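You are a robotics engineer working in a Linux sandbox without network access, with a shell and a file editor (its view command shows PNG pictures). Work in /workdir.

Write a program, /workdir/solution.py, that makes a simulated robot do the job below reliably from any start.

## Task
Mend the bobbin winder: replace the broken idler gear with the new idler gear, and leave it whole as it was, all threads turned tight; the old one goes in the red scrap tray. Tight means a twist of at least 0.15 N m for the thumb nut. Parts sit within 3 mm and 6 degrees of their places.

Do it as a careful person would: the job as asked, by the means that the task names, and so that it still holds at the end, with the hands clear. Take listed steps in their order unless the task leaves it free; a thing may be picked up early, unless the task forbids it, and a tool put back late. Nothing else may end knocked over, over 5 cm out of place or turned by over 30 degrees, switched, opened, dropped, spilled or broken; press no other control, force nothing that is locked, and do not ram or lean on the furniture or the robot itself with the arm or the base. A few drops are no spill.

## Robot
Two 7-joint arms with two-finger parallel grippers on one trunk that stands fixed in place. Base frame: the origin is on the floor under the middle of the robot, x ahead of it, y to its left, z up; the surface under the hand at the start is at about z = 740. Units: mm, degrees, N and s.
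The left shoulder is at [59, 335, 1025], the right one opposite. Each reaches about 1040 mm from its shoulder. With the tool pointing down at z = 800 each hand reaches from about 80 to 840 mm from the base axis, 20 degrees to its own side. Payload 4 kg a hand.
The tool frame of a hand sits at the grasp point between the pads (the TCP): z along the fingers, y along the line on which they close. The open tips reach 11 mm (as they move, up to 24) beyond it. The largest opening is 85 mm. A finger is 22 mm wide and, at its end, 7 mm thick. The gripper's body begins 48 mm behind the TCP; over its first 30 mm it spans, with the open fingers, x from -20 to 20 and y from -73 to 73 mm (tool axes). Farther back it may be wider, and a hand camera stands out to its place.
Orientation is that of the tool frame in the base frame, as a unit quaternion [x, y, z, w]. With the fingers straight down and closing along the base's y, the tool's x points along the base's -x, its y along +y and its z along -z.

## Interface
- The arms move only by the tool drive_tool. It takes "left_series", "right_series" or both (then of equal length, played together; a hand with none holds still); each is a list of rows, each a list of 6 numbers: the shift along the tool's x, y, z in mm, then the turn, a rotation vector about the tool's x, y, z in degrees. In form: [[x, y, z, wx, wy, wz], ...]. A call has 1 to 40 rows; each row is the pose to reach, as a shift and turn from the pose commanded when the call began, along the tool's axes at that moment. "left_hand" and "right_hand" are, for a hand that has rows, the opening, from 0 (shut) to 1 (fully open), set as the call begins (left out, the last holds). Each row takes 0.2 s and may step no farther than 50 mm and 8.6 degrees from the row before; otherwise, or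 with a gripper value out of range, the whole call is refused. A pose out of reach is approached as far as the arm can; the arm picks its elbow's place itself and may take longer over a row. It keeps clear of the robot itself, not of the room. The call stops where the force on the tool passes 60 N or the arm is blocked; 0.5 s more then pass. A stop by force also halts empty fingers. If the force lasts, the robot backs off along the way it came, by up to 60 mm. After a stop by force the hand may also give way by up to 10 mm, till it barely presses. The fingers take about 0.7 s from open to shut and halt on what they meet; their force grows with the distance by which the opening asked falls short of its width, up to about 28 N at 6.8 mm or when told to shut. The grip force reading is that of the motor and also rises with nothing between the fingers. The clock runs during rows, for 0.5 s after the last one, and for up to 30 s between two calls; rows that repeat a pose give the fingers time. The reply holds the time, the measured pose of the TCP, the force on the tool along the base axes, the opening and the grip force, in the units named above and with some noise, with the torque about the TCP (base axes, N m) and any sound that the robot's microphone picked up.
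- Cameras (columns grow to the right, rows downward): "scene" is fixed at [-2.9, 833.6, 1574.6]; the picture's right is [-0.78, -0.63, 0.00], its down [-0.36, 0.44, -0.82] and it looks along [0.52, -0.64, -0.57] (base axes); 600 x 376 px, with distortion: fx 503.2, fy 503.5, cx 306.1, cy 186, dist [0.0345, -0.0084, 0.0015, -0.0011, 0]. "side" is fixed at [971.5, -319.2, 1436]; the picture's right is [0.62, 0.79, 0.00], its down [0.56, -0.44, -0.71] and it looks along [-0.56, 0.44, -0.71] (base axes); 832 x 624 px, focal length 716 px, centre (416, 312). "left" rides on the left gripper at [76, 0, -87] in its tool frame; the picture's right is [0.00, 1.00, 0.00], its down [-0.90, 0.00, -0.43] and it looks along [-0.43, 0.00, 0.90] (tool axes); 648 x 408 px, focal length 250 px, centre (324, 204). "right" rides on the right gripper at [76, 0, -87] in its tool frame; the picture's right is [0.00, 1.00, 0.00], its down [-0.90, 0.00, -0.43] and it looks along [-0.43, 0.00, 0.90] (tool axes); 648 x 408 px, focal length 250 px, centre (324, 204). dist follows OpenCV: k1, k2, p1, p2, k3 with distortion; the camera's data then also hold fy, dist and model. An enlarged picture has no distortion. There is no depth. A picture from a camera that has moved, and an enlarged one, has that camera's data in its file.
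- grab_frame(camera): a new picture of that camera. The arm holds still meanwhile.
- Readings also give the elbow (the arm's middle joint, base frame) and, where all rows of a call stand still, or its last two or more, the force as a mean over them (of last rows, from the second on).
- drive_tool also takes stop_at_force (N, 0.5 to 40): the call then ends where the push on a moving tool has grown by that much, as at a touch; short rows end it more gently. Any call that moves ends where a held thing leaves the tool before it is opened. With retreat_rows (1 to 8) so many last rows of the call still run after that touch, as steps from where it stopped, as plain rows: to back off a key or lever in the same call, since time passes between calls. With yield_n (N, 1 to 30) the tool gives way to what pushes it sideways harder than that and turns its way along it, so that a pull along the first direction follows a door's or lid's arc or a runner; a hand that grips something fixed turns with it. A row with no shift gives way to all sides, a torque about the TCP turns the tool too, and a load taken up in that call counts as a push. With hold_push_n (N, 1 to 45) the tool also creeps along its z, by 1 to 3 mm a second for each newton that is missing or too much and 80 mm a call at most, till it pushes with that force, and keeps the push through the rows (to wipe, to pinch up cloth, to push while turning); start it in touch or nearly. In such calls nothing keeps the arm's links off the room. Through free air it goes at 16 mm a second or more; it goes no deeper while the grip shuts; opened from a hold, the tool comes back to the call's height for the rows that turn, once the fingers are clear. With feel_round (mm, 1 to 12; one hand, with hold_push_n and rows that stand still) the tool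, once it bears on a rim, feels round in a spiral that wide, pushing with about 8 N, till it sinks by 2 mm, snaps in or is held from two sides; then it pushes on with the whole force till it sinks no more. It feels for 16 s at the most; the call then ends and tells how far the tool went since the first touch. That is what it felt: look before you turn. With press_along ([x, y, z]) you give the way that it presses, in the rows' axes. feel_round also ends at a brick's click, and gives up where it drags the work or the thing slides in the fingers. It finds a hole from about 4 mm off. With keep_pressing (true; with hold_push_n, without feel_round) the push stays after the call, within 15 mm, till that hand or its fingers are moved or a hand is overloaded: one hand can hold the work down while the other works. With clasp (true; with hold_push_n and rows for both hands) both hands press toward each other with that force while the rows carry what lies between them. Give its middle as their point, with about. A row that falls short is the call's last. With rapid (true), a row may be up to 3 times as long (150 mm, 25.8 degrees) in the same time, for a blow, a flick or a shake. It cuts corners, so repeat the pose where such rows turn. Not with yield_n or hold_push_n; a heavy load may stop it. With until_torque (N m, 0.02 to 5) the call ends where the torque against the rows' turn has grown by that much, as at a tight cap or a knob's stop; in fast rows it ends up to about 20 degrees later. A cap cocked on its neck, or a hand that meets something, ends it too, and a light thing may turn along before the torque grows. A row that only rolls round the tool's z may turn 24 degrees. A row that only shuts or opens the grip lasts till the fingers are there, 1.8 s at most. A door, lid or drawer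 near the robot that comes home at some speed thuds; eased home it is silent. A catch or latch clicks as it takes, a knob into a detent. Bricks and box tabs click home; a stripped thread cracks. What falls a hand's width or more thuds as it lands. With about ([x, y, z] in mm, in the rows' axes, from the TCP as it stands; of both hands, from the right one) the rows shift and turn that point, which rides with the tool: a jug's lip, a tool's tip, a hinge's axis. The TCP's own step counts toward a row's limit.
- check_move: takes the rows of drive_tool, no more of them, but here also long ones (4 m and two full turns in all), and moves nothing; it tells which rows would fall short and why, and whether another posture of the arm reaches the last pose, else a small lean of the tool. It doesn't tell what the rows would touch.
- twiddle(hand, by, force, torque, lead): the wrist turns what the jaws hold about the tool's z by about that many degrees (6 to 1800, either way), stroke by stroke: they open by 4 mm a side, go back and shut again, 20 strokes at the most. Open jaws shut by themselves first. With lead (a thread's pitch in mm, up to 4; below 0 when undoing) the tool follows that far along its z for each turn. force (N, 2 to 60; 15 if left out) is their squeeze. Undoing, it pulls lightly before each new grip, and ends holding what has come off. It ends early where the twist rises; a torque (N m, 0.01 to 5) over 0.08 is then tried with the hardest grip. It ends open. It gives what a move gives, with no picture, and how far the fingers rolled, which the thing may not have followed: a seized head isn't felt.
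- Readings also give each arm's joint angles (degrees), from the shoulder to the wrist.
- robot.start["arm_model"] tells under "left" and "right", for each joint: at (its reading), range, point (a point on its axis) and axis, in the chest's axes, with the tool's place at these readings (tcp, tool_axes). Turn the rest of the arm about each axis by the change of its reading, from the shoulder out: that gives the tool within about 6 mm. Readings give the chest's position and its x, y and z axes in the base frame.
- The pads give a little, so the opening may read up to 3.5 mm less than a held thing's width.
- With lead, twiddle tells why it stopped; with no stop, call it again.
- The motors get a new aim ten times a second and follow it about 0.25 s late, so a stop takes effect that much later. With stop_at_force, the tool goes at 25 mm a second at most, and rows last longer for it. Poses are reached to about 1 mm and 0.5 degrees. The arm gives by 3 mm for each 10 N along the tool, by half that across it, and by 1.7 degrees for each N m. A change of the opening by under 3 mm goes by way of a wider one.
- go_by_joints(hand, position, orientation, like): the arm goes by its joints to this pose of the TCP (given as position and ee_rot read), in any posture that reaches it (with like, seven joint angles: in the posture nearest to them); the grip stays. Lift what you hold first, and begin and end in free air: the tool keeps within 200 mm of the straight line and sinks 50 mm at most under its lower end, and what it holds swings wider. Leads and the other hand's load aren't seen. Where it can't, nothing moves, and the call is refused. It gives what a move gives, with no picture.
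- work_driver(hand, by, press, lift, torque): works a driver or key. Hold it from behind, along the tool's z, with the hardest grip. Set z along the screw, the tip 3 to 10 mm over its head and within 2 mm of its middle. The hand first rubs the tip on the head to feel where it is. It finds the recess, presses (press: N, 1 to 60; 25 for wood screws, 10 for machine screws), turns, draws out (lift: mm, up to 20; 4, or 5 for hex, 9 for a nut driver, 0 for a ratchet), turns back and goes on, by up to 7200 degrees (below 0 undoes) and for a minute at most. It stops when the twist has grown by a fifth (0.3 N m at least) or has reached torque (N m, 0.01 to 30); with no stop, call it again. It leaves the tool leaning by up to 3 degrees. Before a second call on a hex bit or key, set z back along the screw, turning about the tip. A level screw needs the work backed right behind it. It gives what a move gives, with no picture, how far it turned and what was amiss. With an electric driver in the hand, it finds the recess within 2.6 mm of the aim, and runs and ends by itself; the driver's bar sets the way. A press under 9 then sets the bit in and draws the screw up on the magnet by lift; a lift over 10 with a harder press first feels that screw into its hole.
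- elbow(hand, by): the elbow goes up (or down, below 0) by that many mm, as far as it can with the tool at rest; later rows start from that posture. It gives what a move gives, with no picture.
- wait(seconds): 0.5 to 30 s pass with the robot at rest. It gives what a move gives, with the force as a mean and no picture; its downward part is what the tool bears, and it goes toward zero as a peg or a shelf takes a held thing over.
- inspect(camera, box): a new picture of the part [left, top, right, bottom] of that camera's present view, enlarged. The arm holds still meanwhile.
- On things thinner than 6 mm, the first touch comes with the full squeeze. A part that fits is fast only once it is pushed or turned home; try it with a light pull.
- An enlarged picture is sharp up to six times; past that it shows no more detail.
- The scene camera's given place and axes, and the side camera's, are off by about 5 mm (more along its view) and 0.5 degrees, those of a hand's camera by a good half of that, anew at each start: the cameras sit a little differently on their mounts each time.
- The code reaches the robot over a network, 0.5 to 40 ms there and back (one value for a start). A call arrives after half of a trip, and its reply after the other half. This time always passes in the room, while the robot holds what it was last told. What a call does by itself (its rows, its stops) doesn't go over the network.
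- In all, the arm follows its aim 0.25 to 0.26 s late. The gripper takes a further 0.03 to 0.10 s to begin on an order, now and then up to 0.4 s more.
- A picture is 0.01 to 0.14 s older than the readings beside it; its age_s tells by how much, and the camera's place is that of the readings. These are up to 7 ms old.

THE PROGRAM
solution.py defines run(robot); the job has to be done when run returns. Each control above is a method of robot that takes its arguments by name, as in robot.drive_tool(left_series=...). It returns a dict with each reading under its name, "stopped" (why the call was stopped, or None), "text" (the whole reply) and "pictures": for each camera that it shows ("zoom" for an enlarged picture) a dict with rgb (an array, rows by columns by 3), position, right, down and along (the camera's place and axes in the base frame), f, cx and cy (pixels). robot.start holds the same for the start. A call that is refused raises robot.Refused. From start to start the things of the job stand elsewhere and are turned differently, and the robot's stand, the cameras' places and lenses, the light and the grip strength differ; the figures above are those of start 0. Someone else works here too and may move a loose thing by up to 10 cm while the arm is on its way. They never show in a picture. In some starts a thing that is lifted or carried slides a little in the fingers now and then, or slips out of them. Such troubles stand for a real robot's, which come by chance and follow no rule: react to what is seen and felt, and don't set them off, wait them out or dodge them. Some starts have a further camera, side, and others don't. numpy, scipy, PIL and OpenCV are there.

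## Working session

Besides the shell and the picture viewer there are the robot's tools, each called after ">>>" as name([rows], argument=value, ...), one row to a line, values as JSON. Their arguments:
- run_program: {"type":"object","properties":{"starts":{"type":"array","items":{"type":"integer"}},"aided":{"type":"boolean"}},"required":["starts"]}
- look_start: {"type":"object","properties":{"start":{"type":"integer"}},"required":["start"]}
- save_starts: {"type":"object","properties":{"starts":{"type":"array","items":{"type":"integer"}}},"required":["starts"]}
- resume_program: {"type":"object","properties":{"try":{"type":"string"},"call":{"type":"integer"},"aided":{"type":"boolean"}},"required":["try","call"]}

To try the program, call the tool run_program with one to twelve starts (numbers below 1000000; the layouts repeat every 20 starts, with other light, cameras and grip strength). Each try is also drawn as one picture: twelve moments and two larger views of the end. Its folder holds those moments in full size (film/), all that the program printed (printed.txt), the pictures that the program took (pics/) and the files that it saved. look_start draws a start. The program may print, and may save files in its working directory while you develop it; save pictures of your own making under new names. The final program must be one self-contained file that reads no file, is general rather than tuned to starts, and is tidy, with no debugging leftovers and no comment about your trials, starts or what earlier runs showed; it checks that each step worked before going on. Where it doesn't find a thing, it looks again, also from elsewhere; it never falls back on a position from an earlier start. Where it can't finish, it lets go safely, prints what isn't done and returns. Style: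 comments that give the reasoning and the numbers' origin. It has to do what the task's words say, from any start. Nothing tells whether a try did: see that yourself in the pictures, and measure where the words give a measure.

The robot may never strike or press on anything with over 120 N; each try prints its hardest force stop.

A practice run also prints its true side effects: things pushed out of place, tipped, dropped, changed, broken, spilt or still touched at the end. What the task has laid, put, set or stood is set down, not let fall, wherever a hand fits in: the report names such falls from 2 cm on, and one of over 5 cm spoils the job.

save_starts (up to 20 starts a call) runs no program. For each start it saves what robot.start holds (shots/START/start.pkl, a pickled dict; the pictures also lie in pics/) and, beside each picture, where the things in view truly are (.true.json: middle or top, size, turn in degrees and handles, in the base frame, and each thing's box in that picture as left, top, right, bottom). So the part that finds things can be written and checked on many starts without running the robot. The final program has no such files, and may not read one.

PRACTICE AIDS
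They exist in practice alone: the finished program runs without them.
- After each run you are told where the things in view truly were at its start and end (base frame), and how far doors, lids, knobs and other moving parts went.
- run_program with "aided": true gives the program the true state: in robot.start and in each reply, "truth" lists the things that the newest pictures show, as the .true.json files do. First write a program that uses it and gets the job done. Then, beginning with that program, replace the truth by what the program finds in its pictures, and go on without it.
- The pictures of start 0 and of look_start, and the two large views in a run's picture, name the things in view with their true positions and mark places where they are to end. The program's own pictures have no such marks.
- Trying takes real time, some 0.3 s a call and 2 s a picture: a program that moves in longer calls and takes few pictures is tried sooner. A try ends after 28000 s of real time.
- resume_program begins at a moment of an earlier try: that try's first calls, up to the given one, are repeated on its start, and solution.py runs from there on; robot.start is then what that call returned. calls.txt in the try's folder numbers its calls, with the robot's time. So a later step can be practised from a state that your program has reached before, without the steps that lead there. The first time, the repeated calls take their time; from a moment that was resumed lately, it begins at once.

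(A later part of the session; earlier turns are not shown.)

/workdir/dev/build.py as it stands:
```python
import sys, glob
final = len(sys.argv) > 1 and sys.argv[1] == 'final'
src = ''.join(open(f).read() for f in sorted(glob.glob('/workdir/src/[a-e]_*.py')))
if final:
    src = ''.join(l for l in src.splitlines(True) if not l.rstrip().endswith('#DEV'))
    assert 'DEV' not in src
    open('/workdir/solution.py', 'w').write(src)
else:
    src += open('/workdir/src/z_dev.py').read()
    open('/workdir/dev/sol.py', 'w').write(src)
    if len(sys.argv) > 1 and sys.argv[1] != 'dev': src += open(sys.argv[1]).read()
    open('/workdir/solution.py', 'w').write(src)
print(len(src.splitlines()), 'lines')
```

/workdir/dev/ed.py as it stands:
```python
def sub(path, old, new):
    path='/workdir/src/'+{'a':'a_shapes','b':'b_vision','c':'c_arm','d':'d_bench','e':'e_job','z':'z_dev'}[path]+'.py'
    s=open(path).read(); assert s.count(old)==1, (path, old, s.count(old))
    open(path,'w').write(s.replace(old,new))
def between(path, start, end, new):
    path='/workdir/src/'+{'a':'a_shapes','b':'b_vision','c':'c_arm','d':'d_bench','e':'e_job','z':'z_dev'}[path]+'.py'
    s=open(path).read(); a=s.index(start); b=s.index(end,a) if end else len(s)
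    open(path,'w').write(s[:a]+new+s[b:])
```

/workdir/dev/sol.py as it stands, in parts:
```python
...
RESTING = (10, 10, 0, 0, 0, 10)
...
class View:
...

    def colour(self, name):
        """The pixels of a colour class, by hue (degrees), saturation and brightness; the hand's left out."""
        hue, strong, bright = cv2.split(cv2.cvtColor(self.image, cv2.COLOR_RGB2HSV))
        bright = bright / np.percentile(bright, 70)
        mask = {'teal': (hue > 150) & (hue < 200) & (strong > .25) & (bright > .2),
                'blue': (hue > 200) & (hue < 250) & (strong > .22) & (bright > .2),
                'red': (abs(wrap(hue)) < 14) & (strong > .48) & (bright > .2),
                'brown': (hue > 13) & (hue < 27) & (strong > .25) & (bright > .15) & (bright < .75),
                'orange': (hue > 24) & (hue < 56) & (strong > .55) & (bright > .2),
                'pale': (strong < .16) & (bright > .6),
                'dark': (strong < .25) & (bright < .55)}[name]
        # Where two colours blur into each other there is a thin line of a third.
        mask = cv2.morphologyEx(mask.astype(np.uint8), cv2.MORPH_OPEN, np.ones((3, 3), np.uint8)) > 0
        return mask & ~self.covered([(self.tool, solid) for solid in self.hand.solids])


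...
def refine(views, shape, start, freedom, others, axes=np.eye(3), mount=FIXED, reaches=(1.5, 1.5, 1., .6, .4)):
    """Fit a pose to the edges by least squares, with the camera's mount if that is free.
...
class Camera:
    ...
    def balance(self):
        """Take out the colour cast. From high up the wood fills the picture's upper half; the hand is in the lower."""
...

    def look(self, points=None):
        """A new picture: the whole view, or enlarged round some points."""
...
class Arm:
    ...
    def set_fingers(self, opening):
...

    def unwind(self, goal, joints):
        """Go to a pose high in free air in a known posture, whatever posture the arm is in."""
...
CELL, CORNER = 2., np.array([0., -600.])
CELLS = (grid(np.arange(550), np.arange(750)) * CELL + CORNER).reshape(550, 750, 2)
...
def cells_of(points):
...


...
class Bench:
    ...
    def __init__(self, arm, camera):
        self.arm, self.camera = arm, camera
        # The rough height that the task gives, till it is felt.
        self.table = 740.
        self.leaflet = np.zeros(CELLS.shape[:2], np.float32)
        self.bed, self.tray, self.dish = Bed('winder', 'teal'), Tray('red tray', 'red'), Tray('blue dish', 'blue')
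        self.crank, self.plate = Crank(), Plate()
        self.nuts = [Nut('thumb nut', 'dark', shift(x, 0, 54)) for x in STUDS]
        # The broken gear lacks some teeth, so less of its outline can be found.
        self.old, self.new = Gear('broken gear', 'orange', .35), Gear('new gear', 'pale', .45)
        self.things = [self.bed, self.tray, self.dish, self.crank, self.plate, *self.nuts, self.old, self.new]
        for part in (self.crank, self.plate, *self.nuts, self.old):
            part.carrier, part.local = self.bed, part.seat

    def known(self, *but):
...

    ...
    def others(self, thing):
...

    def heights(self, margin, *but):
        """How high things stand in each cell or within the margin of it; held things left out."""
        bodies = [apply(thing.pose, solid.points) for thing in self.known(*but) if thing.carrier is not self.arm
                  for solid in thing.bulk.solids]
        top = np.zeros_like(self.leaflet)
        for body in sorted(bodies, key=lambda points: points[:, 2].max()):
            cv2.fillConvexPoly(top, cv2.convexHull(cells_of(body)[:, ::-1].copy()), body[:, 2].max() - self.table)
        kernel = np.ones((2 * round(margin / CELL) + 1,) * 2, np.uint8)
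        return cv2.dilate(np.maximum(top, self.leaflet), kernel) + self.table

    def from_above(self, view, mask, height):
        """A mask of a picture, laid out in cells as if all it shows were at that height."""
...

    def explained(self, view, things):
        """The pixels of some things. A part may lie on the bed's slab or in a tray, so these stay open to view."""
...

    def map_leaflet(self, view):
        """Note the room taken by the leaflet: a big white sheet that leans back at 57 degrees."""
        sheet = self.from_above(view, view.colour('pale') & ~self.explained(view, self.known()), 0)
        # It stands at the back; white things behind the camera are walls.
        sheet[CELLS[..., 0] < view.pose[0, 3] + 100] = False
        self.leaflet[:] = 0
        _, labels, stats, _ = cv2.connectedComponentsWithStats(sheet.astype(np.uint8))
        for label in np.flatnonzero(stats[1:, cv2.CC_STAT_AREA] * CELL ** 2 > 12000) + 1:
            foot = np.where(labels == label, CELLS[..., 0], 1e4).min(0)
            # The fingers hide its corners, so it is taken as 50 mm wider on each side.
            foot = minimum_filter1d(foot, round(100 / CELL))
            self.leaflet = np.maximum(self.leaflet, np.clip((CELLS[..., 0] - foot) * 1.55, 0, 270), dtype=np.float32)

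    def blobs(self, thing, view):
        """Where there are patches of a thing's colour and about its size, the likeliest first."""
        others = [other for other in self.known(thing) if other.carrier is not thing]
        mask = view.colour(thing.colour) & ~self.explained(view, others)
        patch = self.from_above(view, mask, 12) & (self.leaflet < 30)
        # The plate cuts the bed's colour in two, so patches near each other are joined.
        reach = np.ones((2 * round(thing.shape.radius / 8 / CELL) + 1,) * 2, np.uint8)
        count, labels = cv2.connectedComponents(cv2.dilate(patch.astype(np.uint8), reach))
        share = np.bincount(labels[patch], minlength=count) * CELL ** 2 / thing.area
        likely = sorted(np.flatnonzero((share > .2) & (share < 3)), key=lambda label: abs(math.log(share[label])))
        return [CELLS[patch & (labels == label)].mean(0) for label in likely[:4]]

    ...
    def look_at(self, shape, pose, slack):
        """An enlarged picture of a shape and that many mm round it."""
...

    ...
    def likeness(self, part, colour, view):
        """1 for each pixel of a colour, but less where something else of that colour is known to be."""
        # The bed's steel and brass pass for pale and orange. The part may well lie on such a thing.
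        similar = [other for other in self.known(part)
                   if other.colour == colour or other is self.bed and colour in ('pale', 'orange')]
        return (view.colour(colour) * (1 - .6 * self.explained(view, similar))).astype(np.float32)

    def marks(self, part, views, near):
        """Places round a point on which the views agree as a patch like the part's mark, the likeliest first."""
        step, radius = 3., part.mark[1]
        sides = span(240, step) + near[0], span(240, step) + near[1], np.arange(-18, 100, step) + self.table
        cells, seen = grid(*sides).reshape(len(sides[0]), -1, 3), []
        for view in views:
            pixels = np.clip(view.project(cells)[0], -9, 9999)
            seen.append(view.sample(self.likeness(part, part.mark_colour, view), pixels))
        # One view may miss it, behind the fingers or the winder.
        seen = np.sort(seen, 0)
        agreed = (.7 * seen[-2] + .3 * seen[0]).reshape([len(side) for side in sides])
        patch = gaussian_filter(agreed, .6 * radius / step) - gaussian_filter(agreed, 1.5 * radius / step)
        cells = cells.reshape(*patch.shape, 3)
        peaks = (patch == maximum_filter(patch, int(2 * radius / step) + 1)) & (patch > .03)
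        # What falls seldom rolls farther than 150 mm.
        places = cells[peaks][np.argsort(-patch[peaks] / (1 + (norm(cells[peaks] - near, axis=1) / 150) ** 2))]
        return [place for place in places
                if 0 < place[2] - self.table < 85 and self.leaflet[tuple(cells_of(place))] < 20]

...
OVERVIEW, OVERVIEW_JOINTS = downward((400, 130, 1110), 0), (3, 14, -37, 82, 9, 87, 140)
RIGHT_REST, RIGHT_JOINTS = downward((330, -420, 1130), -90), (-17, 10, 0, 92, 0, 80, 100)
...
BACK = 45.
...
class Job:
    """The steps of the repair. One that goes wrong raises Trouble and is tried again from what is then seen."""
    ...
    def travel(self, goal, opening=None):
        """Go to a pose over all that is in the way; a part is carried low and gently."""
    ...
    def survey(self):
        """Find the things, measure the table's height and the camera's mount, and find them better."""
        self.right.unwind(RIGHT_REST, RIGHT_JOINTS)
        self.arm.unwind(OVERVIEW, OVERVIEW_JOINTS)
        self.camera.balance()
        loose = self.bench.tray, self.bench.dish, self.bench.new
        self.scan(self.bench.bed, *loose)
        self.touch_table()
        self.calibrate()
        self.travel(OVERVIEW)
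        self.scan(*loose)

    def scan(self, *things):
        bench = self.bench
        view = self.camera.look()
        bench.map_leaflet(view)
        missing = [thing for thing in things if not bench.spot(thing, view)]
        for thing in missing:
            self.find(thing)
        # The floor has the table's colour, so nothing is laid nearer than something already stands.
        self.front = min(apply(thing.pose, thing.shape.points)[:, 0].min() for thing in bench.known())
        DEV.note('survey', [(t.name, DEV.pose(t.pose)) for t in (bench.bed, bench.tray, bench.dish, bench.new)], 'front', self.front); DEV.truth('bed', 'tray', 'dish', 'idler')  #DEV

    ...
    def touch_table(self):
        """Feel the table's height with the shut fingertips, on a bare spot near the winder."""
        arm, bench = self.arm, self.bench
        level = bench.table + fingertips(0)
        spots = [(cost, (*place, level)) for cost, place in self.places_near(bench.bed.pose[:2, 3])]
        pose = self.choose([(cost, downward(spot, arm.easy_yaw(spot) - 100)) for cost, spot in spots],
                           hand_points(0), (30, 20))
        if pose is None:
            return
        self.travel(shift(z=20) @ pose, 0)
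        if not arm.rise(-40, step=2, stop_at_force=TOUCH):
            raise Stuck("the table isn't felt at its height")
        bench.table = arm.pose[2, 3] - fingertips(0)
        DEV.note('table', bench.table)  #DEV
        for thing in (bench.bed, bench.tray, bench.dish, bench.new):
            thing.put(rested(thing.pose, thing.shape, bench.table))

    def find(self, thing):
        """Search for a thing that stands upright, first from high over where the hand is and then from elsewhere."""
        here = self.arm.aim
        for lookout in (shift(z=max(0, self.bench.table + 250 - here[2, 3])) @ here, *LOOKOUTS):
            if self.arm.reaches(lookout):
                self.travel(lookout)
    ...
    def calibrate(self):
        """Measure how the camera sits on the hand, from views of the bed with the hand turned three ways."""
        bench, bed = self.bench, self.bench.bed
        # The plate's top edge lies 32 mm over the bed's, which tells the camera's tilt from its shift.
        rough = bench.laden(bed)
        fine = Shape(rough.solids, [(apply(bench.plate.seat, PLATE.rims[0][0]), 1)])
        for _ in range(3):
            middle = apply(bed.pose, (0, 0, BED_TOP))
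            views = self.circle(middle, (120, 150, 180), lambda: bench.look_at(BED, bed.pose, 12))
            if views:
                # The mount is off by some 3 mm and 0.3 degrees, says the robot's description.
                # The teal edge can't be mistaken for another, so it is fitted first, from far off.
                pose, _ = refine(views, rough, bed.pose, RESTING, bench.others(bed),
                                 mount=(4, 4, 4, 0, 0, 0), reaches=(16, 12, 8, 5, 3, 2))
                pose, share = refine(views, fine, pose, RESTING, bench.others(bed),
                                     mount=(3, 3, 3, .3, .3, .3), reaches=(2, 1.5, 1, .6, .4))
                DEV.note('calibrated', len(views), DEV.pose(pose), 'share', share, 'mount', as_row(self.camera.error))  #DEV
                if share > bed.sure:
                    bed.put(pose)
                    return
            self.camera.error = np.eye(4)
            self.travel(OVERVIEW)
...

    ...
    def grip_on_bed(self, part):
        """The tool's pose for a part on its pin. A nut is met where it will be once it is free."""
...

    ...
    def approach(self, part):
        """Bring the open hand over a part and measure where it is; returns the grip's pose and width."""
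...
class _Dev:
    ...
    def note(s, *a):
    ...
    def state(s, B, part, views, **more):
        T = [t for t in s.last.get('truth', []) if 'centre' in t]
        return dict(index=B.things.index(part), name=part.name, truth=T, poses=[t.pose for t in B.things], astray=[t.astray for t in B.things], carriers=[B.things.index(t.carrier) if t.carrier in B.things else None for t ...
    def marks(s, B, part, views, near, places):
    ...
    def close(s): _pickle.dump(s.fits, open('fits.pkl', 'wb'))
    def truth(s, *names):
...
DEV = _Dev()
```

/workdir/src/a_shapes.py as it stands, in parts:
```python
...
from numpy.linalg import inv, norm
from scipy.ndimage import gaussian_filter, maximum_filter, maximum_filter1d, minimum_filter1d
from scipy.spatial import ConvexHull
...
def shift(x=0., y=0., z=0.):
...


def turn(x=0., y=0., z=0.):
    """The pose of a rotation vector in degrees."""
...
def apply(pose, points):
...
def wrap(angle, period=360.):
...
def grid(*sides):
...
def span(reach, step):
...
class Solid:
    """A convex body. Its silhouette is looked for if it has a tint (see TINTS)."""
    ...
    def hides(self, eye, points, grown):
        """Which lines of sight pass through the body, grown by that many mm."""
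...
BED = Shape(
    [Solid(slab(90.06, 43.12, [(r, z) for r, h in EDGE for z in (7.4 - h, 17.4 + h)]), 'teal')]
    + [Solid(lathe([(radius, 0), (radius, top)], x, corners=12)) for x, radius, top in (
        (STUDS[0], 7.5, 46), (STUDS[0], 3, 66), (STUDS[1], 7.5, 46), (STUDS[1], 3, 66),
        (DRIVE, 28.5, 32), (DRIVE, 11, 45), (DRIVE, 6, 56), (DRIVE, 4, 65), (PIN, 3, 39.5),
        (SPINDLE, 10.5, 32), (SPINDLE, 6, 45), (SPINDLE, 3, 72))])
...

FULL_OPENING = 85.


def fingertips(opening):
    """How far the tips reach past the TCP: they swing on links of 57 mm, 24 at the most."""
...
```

```bash
cd /workdir; cp -r src dev/src_v1; cat > /tmp/e.py <<'E'
import sys; sys.path.insert(0,'/workdir/dev')
from ed import *
sub('a','maximum_filter1d, minimum_filter1d','maximum_filter1d')
sub('a','''

FULL_OPENING = 85.
''','''
# The leaflet stands on its front edge and leans back on a prop: its width, and its side as (depth, height).
LEAFLET_WIDTH, LEAFLET_SIDE = 420, np.array([(0, 0), (171, 265), (193, 265), (193, 0)])

FULL_OPENING = 85.
''')
sub('b','''    def colour(self, name):''','''    def screened(self, solid, grown):
        """The pixels of a solid so big that it may reach behind the camera, found ray by ray."""
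        pixels = grid(*(np.arange(1.5, side, 4) for side in self.size))
        ends = apply(self.pose, 2000 * np.c_[(pixels - self.centre) / self.f, np.ones(len(pixels))])
        mask = solid.hides(self.pose[:3, 3], ends, grown).reshape(len(np.unique(pixels[:, 0])), -1).T
        return cv2.resize(mask.astype(np.uint8), self.size.tolist()) > 0

    def colour(self, name):''')
sub('d','''        self.leaflet = np.zeros(CELLS.shape[:2], np.float32)
''','''        # The leaflet as a solid, and its height in each cell.
        self.leaflet, self.slope = None, np.zeros(CELLS.shape[:2], np.float32)
''')
sub('d','top = np.zeros_like(self.leaflet)','top = np.zeros_like(self.slope)')
sub('d','np.maximum(top, self.leaflet)','np.maximum(top, self.slope)')
between('d','    def map_leaflet','    def blobs','''    def map_leaflet(self, views):
        """Find the leaflet by its front edge: the near side of the biggest white patch in some views."""
        white = np.any([self.from_above(view, view.colour('pale') & ~self.explained(view, self.known()), 0)
                        for view in views], 0)
        # It stands at the back; white things behind the camera are walls.
        white[CELLS[..., 0] < views[0].pose[0, 3] + 100] = False
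        _, labels = cv2.connectedComponents(white.astype(np.uint8))
        sheet = white & (labels == np.bincount(labels[white], minlength=1).argmax())
        if sheet.sum() * CELL ** 2 < 12000:
            return
        near = CELLS[sheet.argmax(0), np.arange(sheet.shape[1])][sheet.any(0)]
        yaws = np.radians(span(24, .5))
        depths = near @ [np.cos(yaws), np.sin(yaws)]
        in_line = np.array([abs(depths - depth) < 1.5 * CELL for depth in depths])
        # The wall behind it may show as a longer line, so the nearer one is favoured.
        merit = np.minimum(in_line.sum(1), LEAFLET_WIDTH / CELL) - near[:, :1] / 4
        point, yaw = np.unravel_index(merit.argmax(), merit.shape)
        x, y = near[in_line[point, :, yaw]].T
        line = np.polyfit(y, x, 1)
        y = near[abs(np.polyval(line, near[:, 1]) - near[:, 0]) < 3 * CELL, 1][[0, -1]]
        pose = shift(np.polyval(line, y.mean()), y.mean(), self.table) @ turn(z=-math.degrees(math.atan(line[0])))
        # What isn't seen of its width may lie on either side.
        half = LEAFLET_WIDTH / 2 + abs(LEAFLET_WIDTH - np.ptp(y) * math.hypot(1, line[0])) / 2
        self.leaflet = Solid(apply(pose, [(depth, side, z) for depth, z in LEAFLET_SIDE for side in (-half, half)]))
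        depth, side = np.moveaxis((CELLS - pose[:2, 3]) @ pose[:2, :2], 2, 0)
        self.slope = (np.interp(depth, *LEAFLET_SIDE[:2].T) * (abs(side) < half)).astype(np.float32)
        DEV.note('leaflet', DEV.pose(pose @ shift(96.5)), 'half', half); DEV.truth('leaflet')  #DEV

    def coloured(self, view, colour):
        """The pixels of a colour, without those of the leaflet, on which every part is drawn."""
        mask = view.colour(colour)
        return mask if self.leaflet is None else mask & ~view.screened(self.leaflet, 8)

''')
sub('d','''        mask = view.colour(thing.colour) & ~self.explained(view, others)
        patch = self.from_above(view, mask, 12) & (self.leaflet < 30)
''','''        patch = self.from_above(view, self.coloured(view, thing.colour) & ~self.explained(view, others), 12)
''')
sub('d','return (view.colour(colour) * (1 - .6','return (self.coloured(view, colour) * (1 - .6')
sub('d','''        return [place for place in places
                if 0 < place[2] - self.table < 85 and self.leaflet[tuple(cells_of(place))] < 20]''','''        return [place for place in places if self.slope[tuple(cells_of(place))] < place[2] - self.table < 85]''')
between('e','        self.right.unwind(RIGHT_REST','        missing = [thing','''        arm, bench = self.arm, self.bench
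        self.right.unwind(RIGHT_REST, RIGHT_JOINTS)
        arm.unwind(OVERVIEW, OVERVIEW_JOINTS)
        self.camera.balance()
        # Shut fingers hide the leaflet's middle, open ones its corners.
        views = []
        for opening in (0, FULL_OPENING):
            arm.set_fingers(opening)
            views.append(self.camera.look())
        bench.map_leaflet(views)
        self.scan(views[-1], bench.bed, bench.tray, bench.dish, bench.new)
        self.touch_table()
        self.calibrate()
        bench.map_leaflet(views)
        self.travel(OVERVIEW, FULL_OPENING)
        self.scan(self.camera.look(), bench.tray, bench.dish, bench.new)

    def scan(self, view, *things):
        bench = self.bench
''')
sub('e','''                pose, share = refine(views, fine, pose, RESTING, bench.others(bed),''','''                # Seen square on, the bed fills the picture, and its length tells the camera's distance best.
                with suppress(Short):
                    self.travel(self.grip_on_bed(bench.crank) @ shift(z=-BACK))
                    views.append(bench.look_at(BED, pose, 10))
                pose, share = refine(views, fine, pose, RESTING, bench.others(bed),''')
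sub('z','np.clip(B.leaflet, 0, 255)','np.clip(B.slope, 0, 255)')
E
python3 /tmp/e.py; grep -n "def apply" -A4 src/a_shapes.py; grep -n "leaflet" src/*.py | cut -c1-120
cat > dev/x11.py <<'E'


def run(robot):
    robot = DEV.wrap(robot); job = Job(robot); job.survey()
    b = job.bench; ims = []
    v = job.camera.look()
    for part in (b.crank, b.nuts[0], b.plate):
        job.approach(part)
    w = job.camera.look()
    for view in (v, w):
        im = np.clip(view.image[:, :, ::-1], 0, 255).astype(np.uint8).copy()
        m = view.screened(b.leaflet, 0).astype(np.uint8)
        im[cv2.morphologyEx(m, cv2.MORPH_GRADIENT, np.ones((2, 2), np.uint8)) > 0] = (255, 0, 255); ims.append(im)
    cv2.imwrite('leaflet.png', np.hstack(ims)); DEV.close()
E
python3 dev/build.py dev/x11.py
```

```text
59:def apply(pose, points):
60-    return np.asarray(points, float) @ pose[:3, :3].T + pose[:3, 3]
61-
62-
63-def moved_to(pose, place):
src/a_shapes.py:222:# The leaflet stands on its front edge and leans back on a prop: its width, and its side as (depth, 
src/d_bench.py:231:        # The leaflet as a solid, and its height in each cell.
src/d_bench.py:232:        self.leaflet, self.slope = None, np.zeros(CELLS.shape[:2], np.float32)
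src/d_bench.py:274:    def map_leaflet(self, views):
src/d_bench.py:275:        """Find the leaflet by its front edge: the near side of the biggest white patch in some views
src/d_bench.py:297:        self.leaflet = Solid(apply(pose, [(depth, side, z) for depth, z in LEAFLET_SIDE for side in (
src/d_bench.py:300:        DEV.note('leaflet', DEV.pose(pose @ shift(96.5)), 'half', half); DEV.truth('leaflet')  #DEV
src/d_bench.py:303:        """The pixels of a colour, without those of the leaflet, on which every part is drawn."""
src/d_bench.py:305:        return mask if self.leaflet is None else mask & ~view.screened(self.leaflet, 8)
src/e_job.py:160:        # Shut fingers hide the leaflet's middle, open ones its corners.
src/e_job.py:165:        bench.map_leaflet(views)
src/e_job.py:169:        bench.map_leaflet(views)
src/z_dev.py:34:        return dict(index=B.things.index(part), name=part.name, truth=T, poses=[t.pose for t in B.things
1914 lines
```

>>> run_program(starts=[200,201,202,203,204,205,206,207,208,209,210,211], aided=true)

```text
start 200: the program ran to its end; ended at 38 s after 37 calls; force stops 0; side effects: none; picture: runs/033_start200/film.png
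truly, at the start (base frame, mm): bobbin winder bed middle [549.0, 115.0, 773.0], turned -106.0 degrees; drive gear middle [558.0, 149.0, 784.0], turned -106.0 degrees; spindle gear middle [537.0, 74.0, 787.0], turned -106.0 degrees; idler gear middle [410.0, 50.0, 751.0], turned -7.0 degrees; bridge plate middle [549.0, 116.0, 790.0], turned -106.0 degrees; thumb nut middle [569.0, 189.0, 802.0], turned -106.0 degrees; thumb nut middle [529.0, 43.0, 802.0], turned -106.0 degrees; crank middle [542.0, 153.0, 820.0], turned -106.0 degrees; broken idler gear middle [545.0, 102.0, 773.0], turned -106.0 degrees; red scrap tray top [585.0, -158.0, 744.0], turned 100.0 degrees; scrap tray middle [585.0, -158.0, 748.0], turned -80.0 degrees; spares dish middle [533.0, 361.0, 748.0], turned -101.0 degrees; bobbin winder leaflet middle [782.0, 143.0, 873.0], turned -86.0 degrees
truly, at the end (base frame, mm): bobbin winder bed middle [549.0, 115.0, 773.0], turned -106.0 degrees; drive gear middle [558.0, 149.0, 784.0], turned -106.0 degrees; spindle gear middle [537.0, 74.0, 787.0], turned -106.0 degrees; idler gear middle [410.0, 50.0, 751.0], turned -7.0 degrees; bridge plate middle [549.0, 116.0, 790.0], turned -106.0 degrees; thumb nut middle [569.0, 189.0, 802.0], turned -106.0 degrees; thumb nut middle [529.0, 43.0, 802.0], turned -106.0 degrees; crank middle [542.0, 153.0, 820.0], turned -106.0 degrees; broken idler gear middle [545.0, 102.0, 773.0], turned -106.0 degrees; red scrap tray top [585.0, -158.0, 744.0], turned 100.0 degrees; bobbin winder leaflet middle [782.0, 143.0, 873.0], turned -86.0 degrees; spares dish middle [533.0, 361.0, 748.0], turned -101.0 degrees; scrap tray middle [585.0, -158.0, 748.0], turned -80.0 degrees

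start 201: the program ran to its end; ended at 40 s after 37 calls; force stops 0; side effects: none; picture: runs/033_start201/film.png
truly, at the start (base frame, mm): bobbin winder bed middle [464.0, 72.0, 773.0], turned -61.0 degrees; drive gear middle [447.0, 103.0, 784.0], turned -61.0 degrees; spindle gear middle [484.0, 34.0, 787.0], turned -61.0 degrees; idler gear middle [308.0, 207.0, 751.0], turned -27.0 degrees; bridge plate middle [463.0, 73.0, 790.0], turned -61.0 degrees; thumb nut middle [427.0, 139.0, 802.0], turned -61.0 degrees; thumb nut middle [500.0, 6.0, 802.0], turned -61.0 degrees; crank middle [432.0, 95.0, 820.0], turned -61.0 degrees; broken idler gear middle [470.0, 60.0, 773.0], turned -61.0 degrees; red scrap tray top [488.0, -193.0, 744.0], turned 81.0 degrees; scrap tray middle [488.0, -193.0, 748.0], turned -99.0 degrees; spares dish middle [410.0, 311.0, 748.0], turned -101.0 degrees; bobbin winder leaflet middle [693.0, 112.0, 873.0], turned -90.0 degrees
truly, at the end (base frame, mm): bobbin winder bed middle [464.0, 72.0, 773.0], turned -61.0 degrees; drive gear middle [447.0, 103.0, 784.0], turned -61.0 degrees; spindle gear middle [484.0, 34.0, 787.0], turned -61.0 degrees; idler gear middle [308.0, 207.0, 751.0], turned -27.0 degrees; bridge plate middle [463.0, 73.0, 790.0], turned -61.0 degrees; thumb nut middle [427.0, 139.0, 802.0], turned -61.0 degrees; thumb nut middle [500.0, 6.0, 802.0], turned -61.0 degrees; crank middle [432.0, 95.0, 820.0], turned -61.0 degrees; broken idler gear middle [470.0, 60.0, 773.0], turned -61.0 degrees; red scrap tray top [488.0, -193.0, 744.0], turned 81.0 degrees; bobbin winder leaflet middle [693.0, 112.0, 873.0], turned -90.0 degrees; spares dish middle [410.0, 311.0, 748.0],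 turned -101.0 degrees; scrap tray middle [488.0, -193.0, 748.0], turned -99.0 degrees

start 202: the program ran to its end; ended at 36 s after 37 calls; force stops 0; side effects: none; picture: runs/033_start202/film.png
truly, at the start (base frame, mm): bobbin winder bed middle [388.0, 82.0, 773.0], turned -108.0 degrees; drive gear middle [399.0, 115.0, 784.0], turned -108.0 degrees; spindle gear middle [375.0, 41.0, 787.0], turned -108.0 degrees; idler gear middle [358.0, 296.0, 751.0], turned 100.0 degrees; bridge plate middle [389.0, 82.0, 790.0], turned -108.0 degrees; thumb nut middle [413.0, 155.0, 802.0], turned -108.0 degrees; thumb nut middle [365.0, 10.0, 802.0], turned -108.0 degrees; crank middle [384.0, 120.0, 820.0], turned -108.0 degrees; broken idler gear middle [384.0, 69.0, 773.0], turned -108.0 degrees; red scrap tray top [534.0, -111.0, 744.0], turned 96.0 degrees; spares dish middle [472.0, 371.0, 748.0], turned -103.0 degrees; bobbin winder leaflet middle [719.0, 151.0, 873.0], turned -94.0 degrees; scrap tray middle [534.0, -111.0, 748.0], turned -84.0 degrees
truly, at the end (base frame, mm): bobbin winder bed middle [388.0, 82.0, 773.0], turned -108.0 degrees; drive gear middle [399.0, 115.0, 784.0], turned -108.0 degrees; spindle gear middle [375.0, 41.0, 787.0], turned -108.0 degrees; idler gear middle [358.0, 296.0, 751.0], turned 100.0 degrees; bridge plate middle [389.0, 82.0, 790.0], turned -108.0 degrees; thumb nut middle [413.0, 155.0, 802.0], turned -108.0 degrees; thumb nut middle [365.0, 10.0, 802.0], turned -108.0 degrees; crank middle [384.0, 120.0, 820.0], turned -108.0 degrees; broken idler gear middle [384.0, 69.0, 773.0], turned -108.0 degrees; red scrap tray top [534.0, -111.0, 744.0], turned 96.0 degrees; scrap tray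 middle [534.0, -111.0, 748.0], turned -84.0 degrees; spares dish middle [472.0, 371.0, 748.0], turned -103.0 degrees; bobbin winder leaflet middle [719.0, 151.0, 873.0], turned -94.0 degrees

start 203: the program ran to its end; ended at 37 s after 37 calls; force stops 0; side effects: none; picture: runs/033_start203/film.png
truly, at the start (base frame, mm): bobbin winder bed middle [466.0, 69.0, 773.0], turned -97.0 degrees; drive gear middle [470.0, 103.0, 784.0], turned -97.0 degrees; spindle gear middle [460.0, 26.0, 787.0], turned -97.0 degrees; idler gear middle [508.0, 242.0, 751.0], turned 124.0 degrees; bridge plate middle [466.0, 70.0, 790.0], turned -97.0 degrees; thumb nut middle [475.0, 145.0, 802.0], turned -97.0 degrees; thumb nut middle [457.0, -6.0, 802.0], turned -97.0 degrees; crank middle [454.0, 105.0, 820.0], turned -97.0 degrees; broken idler gear middle [464.0, 56.0, 773.0], turned -97.0 degrees; red scrap tray top [420.0, -96.0, 744.0], turned -2.0 degrees; scrap tray middle [420.0, -96.0, 748.0], turned 178.0 degrees; bobbin winder leaflet middle [703.0, 57.0, 873.0], turned -81.0 degrees; spares dish middle [387.0, 311.0, 748.0], turned -92.0 degrees
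truly, at the end (base frame, mm): bobbin winder bed middle [466.0, 69.0, 773.0], turned -97.0 degrees; drive gear middle [470.0, 103.0, 784.0], turned -97.0 degrees; spindle gear middle [460.0, 26.0, 787.0], turned -97.0 degrees; idler gear middle [508.0, 242.0, 751.0], turned 124.0 degrees; bridge plate middle [466.0, 70.0, 790.0], turned -97.0 degrees; thumb nut middle [475.0, 145.0, 802.0], turned -97.0 degrees; thumb nut middle [457.0, -6.0, 802.0], turned -97.0 degrees; crank middle [454.0, 105.0, 820.0], turned -97.0 degrees; broken idler gear middle [464.0, 56.0, 773.0], turned -97.0 degrees; red scrap tray top [420.0, -96.0, 744.0], turned -2.0 degrees; scrap tray middle [420.0, -96.0, 748.0], turned 178.0 degrees; bobbin winder leaflet middle [703.0, 57.0, 873.0], turned -81.0 degrees; spares dish middle [387.0, 311.0, 748.0], turned -92.0 degrees

start 204: the program ran to its end; ended at 56 s after 46 calls; force stops 0; side effects: none; picture: runs/033_start204/film.png
truly, at the start (base frame, mm): bobbin winder bed middle [350.0, 113.0, 773.0], turned -142.0 degrees; drive gear middle [378.0, 135.0, 784.0], turned -142.0 degrees; spindle gear middle [316.0, 87.0, 787.0], turned -142.0 degrees; idler gear middle [498.0, 288.0, 751.0], turned 85.0 degrees; bridge plate middle [351.0, 114.0, 790.0], turned -142.0 degrees; thumb nut middle [411.0, 160.0, 802.0], turned -142.0 degrees; thumb nut middle [291.0, 67.0, 802.0], turned -142.0 degrees; crank middle [368.0, 148.0, 820.0], turned -142.0 degrees; broken idler gear middle [340.0, 105.0, 773.0], turned -142.0 degrees; red scrap tray top [495.0, -71.0, 744.0], turned 101.0 degrees; spares dish middle [420.0, 419.0, 748.0], turned -97.0 degrees; scrap tray middle [495.0, -71.0, 748.0],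 turned -79.0 degrees; bobbin winder leaflet middle [680.0, 180.0, 873.0], turned -95.0 degrees
truly, at the end (base frame, mm): bobbin winder bed middle [350.0, 113.0, 773.0], turned -142.0 degrees; drive gear middle [378.0, 135.0, 784.0], turned -142.0 degrees; spindle gear middle [316.0, 87.0, 787.0], turned -142.0 degrees; idler gear middle [498.0, 288.0, 751.0], turned 85.0 degrees; bridge plate middle [351.0, 114.0, 790.0], turned -142.0 degrees; thumb nut middle [411.0, 160.0, 802.0], turned -142.0 degrees; thumb nut middle [291.0, 67.0, 802.0], turned -142.0 degrees; crank middle [368.0, 148.0, 820.0], turned -142.0 degrees; broken idler gear middle [340.0, 105.0, 773.0], turned -142.0 degrees; red scrap tray top [495.0, -71.0, 744.0], turned 101.0 degrees; scrap tray middle [495.0, -71.0, 748.0], turned -79.0 degrees; bobbin winder leaflet middle [680.0, 180.0, 873.0], turned -95.0 degrees; spares dish middle [420.0, 419.0, 748.0], turned -97.0 degrees

start 205: the program ran to its end; ended at 48 s after 52 calls; force stops 0; side effects: none; picture: runs/033_start205/film.png
truly, at the start (base frame, mm): bobbin winder bed middle [465.0, 49.0, 773.0], turned -89.0 degrees; drive gear middle [465.0, 84.0, 784.0], turned -89.0 degrees; spindle gear middle [466.0, 6.0, 787.0], turned -89.0 degrees; idler gear middle [641.0, 188.0, 751.0], turned -17.0 degrees; bridge plate middle [465.0, 50.0, 790.0], turned -89.0 degrees; thumb nut middle [464.0, 126.0, 802.0], turned -89.0 degrees; thumb nut middle [467.0, -26.0, 802.0], turned -89.0 degrees; crank middle [448.0, 83.0, 820.0], turned -89.0 degrees; broken idler gear middle [466.0, 36.0, 773.0], turned -89.0 degrees; red scrap tray top [613.0, 46.0, 744.0], turned -85.0 degrees; spares dish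 middle [541.0, 269.0, 748.0], turned -97.0 degrees; scrap tray middle [613.0, 46.0, 748.0], turned 95.0 degrees; bobbin winder leaflet middle [826.0, 41.0, 873.0], turned -87.0 degrees
truly, at the end (base frame, mm): bobbin winder bed middle [465.0, 49.0, 773.0], turned -89.0 degrees; drive gear middle [465.0, 84.0, 784.0], turned -89.0 degrees; spindle gear middle [466.0, 6.0, 787.0], turned -89.0 degrees; idler gear middle [641.0, 188.0, 751.0], turned -17.0 degrees; bridge plate middle [465.0, 50.0, 790.0], turned -89.0 degrees; thumb nut middle [464.0, 126.0, 802.0], turned -89.0 degrees; thumb nut middle [467.0, -26.0, 802.0], turned -89.0 degrees; crank middle [448.0, 83.0, 820.0], turned -89.0 degrees; broken idler gear middle [466.0, 36.0, 773.0], turned -89.0 degrees; red scrap tray top [613.0, 46.0, 744.0], turned -85.0 degrees; scrap tray middle [613.0, 46.0, 748.0], turned 95.0 degrees; spares dish middle [541.0, 269.0, 748.0], turned -97.0 degrees; bobbin winder leaflet middle [826.0, 41.0, 873.0], turned -87.0 degrees

start 206: the program ran to its end; ended at 40 s after 38 calls; force stops 0; side effects: none; picture: runs/033_start206/film.png
truly, at the start (base frame, mm): bobbin winder bed middle [446.0, 79.0, 773.0], turned -92.0 degrees; drive gear middle [447.0, 114.0, 784.0], turned -92.0 degrees; spindle gear middle [444.0, 36.0, 787.0], turned -92.0 degrees; idler gear middle [450.0, 221.0, 751.0], turned -2.0 degrees; bridge plate middle [446.0, 80.0, 790.0], turned -92.0 degrees; thumb nut middle [449.0, 156.0, 802.0], turned -92.0 degrees; thumb nut middle [443.0, 4.0, 802.0], turned -92.0 degrees; crank middle [431.0, 114.0, 820.0], turned -92.0 degrees; broken idler gear middle [446.0, 66.0, 773.0], turned -92.0 degrees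; red scrap tray top [553.0, -162.0, 744.0], turned 78.0 degrees; scrap tray middle [553.0, -162.0, 748.0], turned -102.0 degrees; spares dish middle [470.0, 320.0, 748.0], turned -97.0 degrees; bobbin winder leaflet middle [749.0, 97.0, 873.0], turned -82.0 degrees
truly, at the end (base frame, mm): bobbin winder bed middle [446.0, 79.0, 773.0], turned -92.0 degrees; drive gear middle [447.0, 114.0, 784.0], turned -92.0 degrees; spindle gear middle [444.0, 36.0, 787.0], turned -92.0 degrees; idler gear middle [450.0, 221.0, 751.0], turned -2.0 degrees; bridge plate middle [446.0, 80.0, 790.0], turned -92.0 degrees; thumb nut middle [449.0, 156.0, 802.0], turned -92.0 degrees; thumb nut middle [443.0, 4.0, 802.0], turned -92.0 degrees; crank middle [431.0, 114.0, 820.0], turned -92.0 degrees; broken idler gear middle [446.0, 66.0, 773.0], turned -92.0 degrees; red scrap tray top [553.0, -162.0, 744.0], turned 78.0 degrees; spares dish middle [470.0, 320.0, 748.0], turned -97.0 degrees; scrap tray middle [553.0, -162.0, 748.0], turned -102.0 degrees; bobbin winder leaflet middle [749.0, 97.0, 873.0], turned -82.0 degrees

start 207: the program ran to its end; ended at 41 s after 37 calls; force stops 0; side effects: none; picture: runs/033_start207/film.png
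truly, at the start (base frame, mm): bobbin winder bed middle [551.0, 208.0, 773.0], turned -124.0 degrees; drive gear middle [570.0, 237.0, 784.0], turned -124.0 degrees; spindle gear middle [526.0, 173.0, 787.0], turned -124.0 degrees; idler gear middle [622.0, 442.0, 751.0], turned 154.0 degrees; bridge plate middle [551.0, 209.0, 790.0], turned -124.0 degrees; thumb nut middle [594.0, 272.0, 802.0], turned -124.0 degrees; thumb nut middle [508.0, 147.0, 802.0], turned -124.0 degrees; crank middle [557.0, 247.0, 820.0], turned -124.0 degrees; broken idler gear middle [543.0, 198.0, 773.0], turned -124.0 degrees; red scrap tray top [596.0, -107.0, 744.0], turned 110.0 degrees; spares dish middle [497.0, 410.0, 748.0], turned -90.0 degrees; scrap tray middle [596.0, -107.0, 748.0], turned -70.0 degrees; bobbin winder leaflet middle [786.0, 204.0, 873.0], turned -94.0 degrees
truly, at the end (base frame, mm): bobbin winder bed middle [551.0, 208.0, 773.0], turned -124.0 degrees; drive gear middle [570.0, 237.0, 784.0], turned -124.0 degrees; spindle gear middle [526.0, 173.0, 787.0], turned -124.0 degrees; idler gear middle [622.0, 442.0, 751.0], turned 154.0 degrees; bridge plate middle [551.0, 209.0, 790.0], turned -124.0 degrees; thumb nut middle [594.0, 272.0, 802.0], turned -124.0 degrees; thumb nut middle [508.0, 147.0, 802.0], turned -124.0 degrees; crank middle [557.0, 247.0, 820.0], turned -124.0 degrees; broken idler gear middle [543.0, 198.0, 773.0], turned -124.0 degrees; red scrap tray top [596.0, -107.0, 744.0], turned 110.0 degrees; bobbin winder leaflet middle [786.0, 204.0, 873.0], turned -94.0 degrees; spares dish middle [497.0, 410.0, 748.0], turned -90.0 degrees; scrap tray middle [596.0, -107.0, 748.0], turned -70.0 degrees

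start 208: the program ran to its end; ended at 38 s after 37 calls; force stops 0; side effects: none; picture: runs/033_start208/film.png
truly, at the start (base frame, mm): bobbin winder bed middle [501.0, 20.0, 773.0], turned -123.0 degrees; drive gear middle [520.0, 49.0, 784.0], turned -123.0 degrees; spindle gear middle [478.0, -17.0, 787.0], turned -123.0 degrees; idler gear middle [369.0, 205.0, 751.0], turned -162.0 degrees; bridge plate middle [502.0, 20.0, 790.0], turned -123.0 degrees; thumb nut middle [543.0, 84.0, 802.0], turned -123.0 degrees; thumb nut middle [460.0, -43.0, 802.0], turned -123.0 degrees; crank middle [506.0, 58.0, 820.0], turned -123.0 degrees; broken idler gear middle [494.0, 9.0, 773.0], turned -123.0 degrees; red scrap tray top [596.0, -177.0, 744.0], turned 74.0 degrees; scrap tray middle [596.0, -177.0, 748.0], turned -106.0 degrees; spares dish middle [531.0, 321.0, 748.0], turned -72.0 degrees; bobbin winder leaflet middle [786.0, 76.0, 873.0], turned -89.0 degrees
truly, at the end (base frame, mm): bobbin winder bed middle [501.0, 20.0, 773.0], turned -123.0 degrees; drive gear middle [520.0, 49.0, 784.0], turned -123.0 degrees; spindle gear middle [478.0, -17.0, 787.0], turned -123.0 degrees; idler gear middle [369.0, 205.0, 751.0], turned -162.0 degrees; bridge plate middle [502.0, 20.0, 790.0], turned -123.0 degrees; thumb nut middle [543.0, 84.0, 802.0], turned -123.0 degrees; thumb nut middle [460.0, -43.0, 802.0], turned -123.0 degrees; crank middle [506.0, 58.0, 820.0], turned -123.0 degrees; broken idler gear middle [494.0, 9.0, 773.0], turned -123.0 degrees; red scrap tray top [596.0, -177.0, 744.0], turned 74.0 degrees; scrap tray middle [596.0, -177.0, 748.0], turned -106.0 degrees; bobbin winder leaflet middle [786.0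, 76.0, 873.0], turned -89.0 degrees; spares dish middle [531.0, 321.0, 748.0], turned -72.0 degrees

start 209: the program ran to its end; ended at 39 s after 37 calls; force stops 0; side effects: none; picture: runs/033_start209/film.png
truly, at the start (base frame, mm): bobbin winder bed middle [492.0, -26.0, 773.0], turned -54.0 degrees; drive gear middle [471.0, 2.0, 784.0], turned -54.0 degrees; spindle gear middle [517.0, -61.0, 787.0], turned -54.0 degrees; idler gear middle [536.0, 161.0, 751.0], turned -62.0 degrees; bridge plate middle [491.0, -25.0, 790.0], turned -54.0 degrees; thumb nut middle [447.0, 37.0, 802.0], turned -54.0 degrees; thumb nut middle [536.0, -87.0, 802.0], turned -54.0 degrees; crank middle [458.0, -7.0, 820.0], turned -54.0 degrees; broken idler gear middle [499.0, -36.0, 773.0], turned -54.0 degrees; red scrap tray top [538.0, -233.0, 744.0], turned 93.0 degrees; spares dish middle [482.0, 277.0, 748.0], turned -62.0 degrees; bobbin winder leaflet middle [742.0, 27.0, 873.0], turned -80.0 degrees; scrap tray middle [538.0, -233.0, 748.0], turned -87.0 degrees
truly, at the end (base frame, mm): bobbin winder bed middle [492.0, -26.0, 773.0], turned -54.0 degrees; drive gear middle [471.0, 2.0, 784.0], turned -54.0 degrees; spindle gear middle [517.0, -61.0, 787.0], turned -54.0 degrees; idler gear middle [536.0, 161.0, 751.0], turned -62.0 degrees; bridge plate middle [491.0, -25.0, 790.0], turned -54.0 degrees; thumb nut middle [447.0, 37.0, 802.0], turned -54.0 degrees; thumb nut middle [536.0, -87.0, 802.0], turned -54.0 degrees; crank middle [458.0, -7.0, 820.0], turned -54.0 degrees; broken idler gear middle [499.0, -36.0, 773.0], turned -54.0 degrees; red scrap tray top [538.0, -233.0, 744.0], turned 93.0 degrees; scrap tray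 middle [538.0, -233.0, 748.0], turned -87.0 degrees; bobbin winder leaflet middle [742.0, 27.0, 873.0], turned -80.0 degrees; spares dish middle [482.0, 277.0, 748.0], turned -62.0 degrees

start 210: the program ran to its end; ended at 39 s after 37 calls; force stops 0; side effects: none; picture: runs/033_start210/film.png
truly, at the start (base frame, mm): bobbin winder bed middle [459.0, 139.0, 773.0], turned -91.0 degrees; drive gear middle [460.0, 174.0, 784.0], turned -91.0 degrees; spindle gear middle [458.0, 96.0, 787.0], turned -91.0 degrees; idler gear middle [478.0, 299.0, 751.0], turned 107.0 degrees; bridge plate middle [459.0, 140.0, 790.0], turned -91.0 degrees; thumb nut middle [461.0, 216.0, 802.0], turned -91.0 degrees; thumb nut middle [458.0, 64.0, 802.0], turned -91.0 degrees; crank middle [443.0, 175.0, 820.0], turned -91.0 degrees; broken idler gear middle [459.0, 126.0, 773.0], turned -91.0 degrees; red scrap tray top [476.0, -54.0, 744.0], turned 76.0 degrees; bobbin winder leaflet middle [689.0, 166.0, 873.0], turned -84.0 degrees; spares dish middle [417.0, 420.0, 748.0], turned -89.0 degrees; scrap tray middle [476.0, -54.0, 748.0], turned -104.0 degrees
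truly, at the end (base frame, mm): bobbin winder bed middle [459.0, 139.0, 773.0], turned -91.0 degrees; drive gear middle [460.0, 174.0, 784.0], turned -91.0 degrees; spindle gear middle [458.0, 96.0, 787.0], turned -91.0 degrees; idler gear middle [478.0, 299.0, 751.0], turned 107.0 degrees; bridge plate middle [459.0, 140.0, 790.0], turned -91.0 degrees; thumb nut middle [461.0, 216.0, 802.0], turned -91.0 degrees; thumb nut middle [458.0, 64.0, 802.0], turned -91.0 degrees; crank middle [443.0, 175.0, 820.0], turned -91.0 degrees; broken idler gear middle [459.0, 126.0, 773.0], turned -91.0 degrees; red scrap tray top [476.0, -54.0, 744.0], turned 76.0 degrees; scrap tray middle [476.0, -54.0, 748.0], turned -104.0 degrees; bobbin winder leaflet middle [689.0, 166.0, 873.0], turned -84.0 degrees; spares dish middle [417.0, 420.0, 748.0], turned -89.0 degrees

start 211: the program ran to its end; ended at 39 s after 37 calls; force stops 0; side effects: none; picture: runs/033_start211/film.png
truly, at the start (base frame, mm): bobbin winder bed middle [659.0, 59.0, 773.0], turned -102.0 degrees; drive gear middle [666.0, 94.0, 784.0], turned -102.0 degrees; spindle gear middle [650.0, 17.0, 787.0], turned -102.0 degrees; idler gear middle [508.0, 85.0, 751.0], turned 151.0 degrees; bridge plate middle [659.0, 60.0, 790.0], turned -102.0 degrees; thumb nut middle [674.0, 135.0, 802.0], turned -102.0 degrees; thumb nut middle [643.0, -14.0, 802.0], turned -102.0 degrees; crank middle [649.0, 97.0, 820.0], turned -102.0 degrees; broken idler gear middle [656.0, 47.0, 773.0], turned -102.0 degrees; red scrap tray top [447.0, -92.0, 744.0], turned -42.0 degrees; spares dish middle [583.0, 279.0, 748.0], turned -72.0 degrees; scrap tray middle [447.0, -92.0, 748.0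], turned 138.0 degrees
truly, at the end (base frame, mm): bobbin winder bed middle [659.0, 59.0, 773.0], turned -102.0 degrees; drive gear middle [666.0, 94.0, 784.0], turned -102.0 degrees; spindle gear middle [650.0, 17.0, 787.0], turned -102.0 degrees; idler gear middle [508.0, 85.0, 751.0], turned 151.0 degrees; bridge plate middle [659.0, 60.0, 790.0], turned -102.0 degrees; thumb nut middle [674.0, 135.0, 802.0], turned -102.0 degrees; thumb nut middle [643.0, -14.0, 802.0], turned -102.0 degrees; crank middle [649.0, 97.0, 820.0], turned -102.0 degrees; broken idler gear middle [656.0, 47.0, 773.0], turned -102.0 degrees; red scrap tray top [447.0, -92.0, 744.0], turned -42.0 degrees; bobbin winder leaflet middle [852.0, 60.0, 873.0], turned -92.0 degrees; spares dish middle [583.0, 279.0, 748.0], turned -72.0 degrees; scrap tray middle [447.0, -92.0, 748.0], turned 138.0 degrees
```

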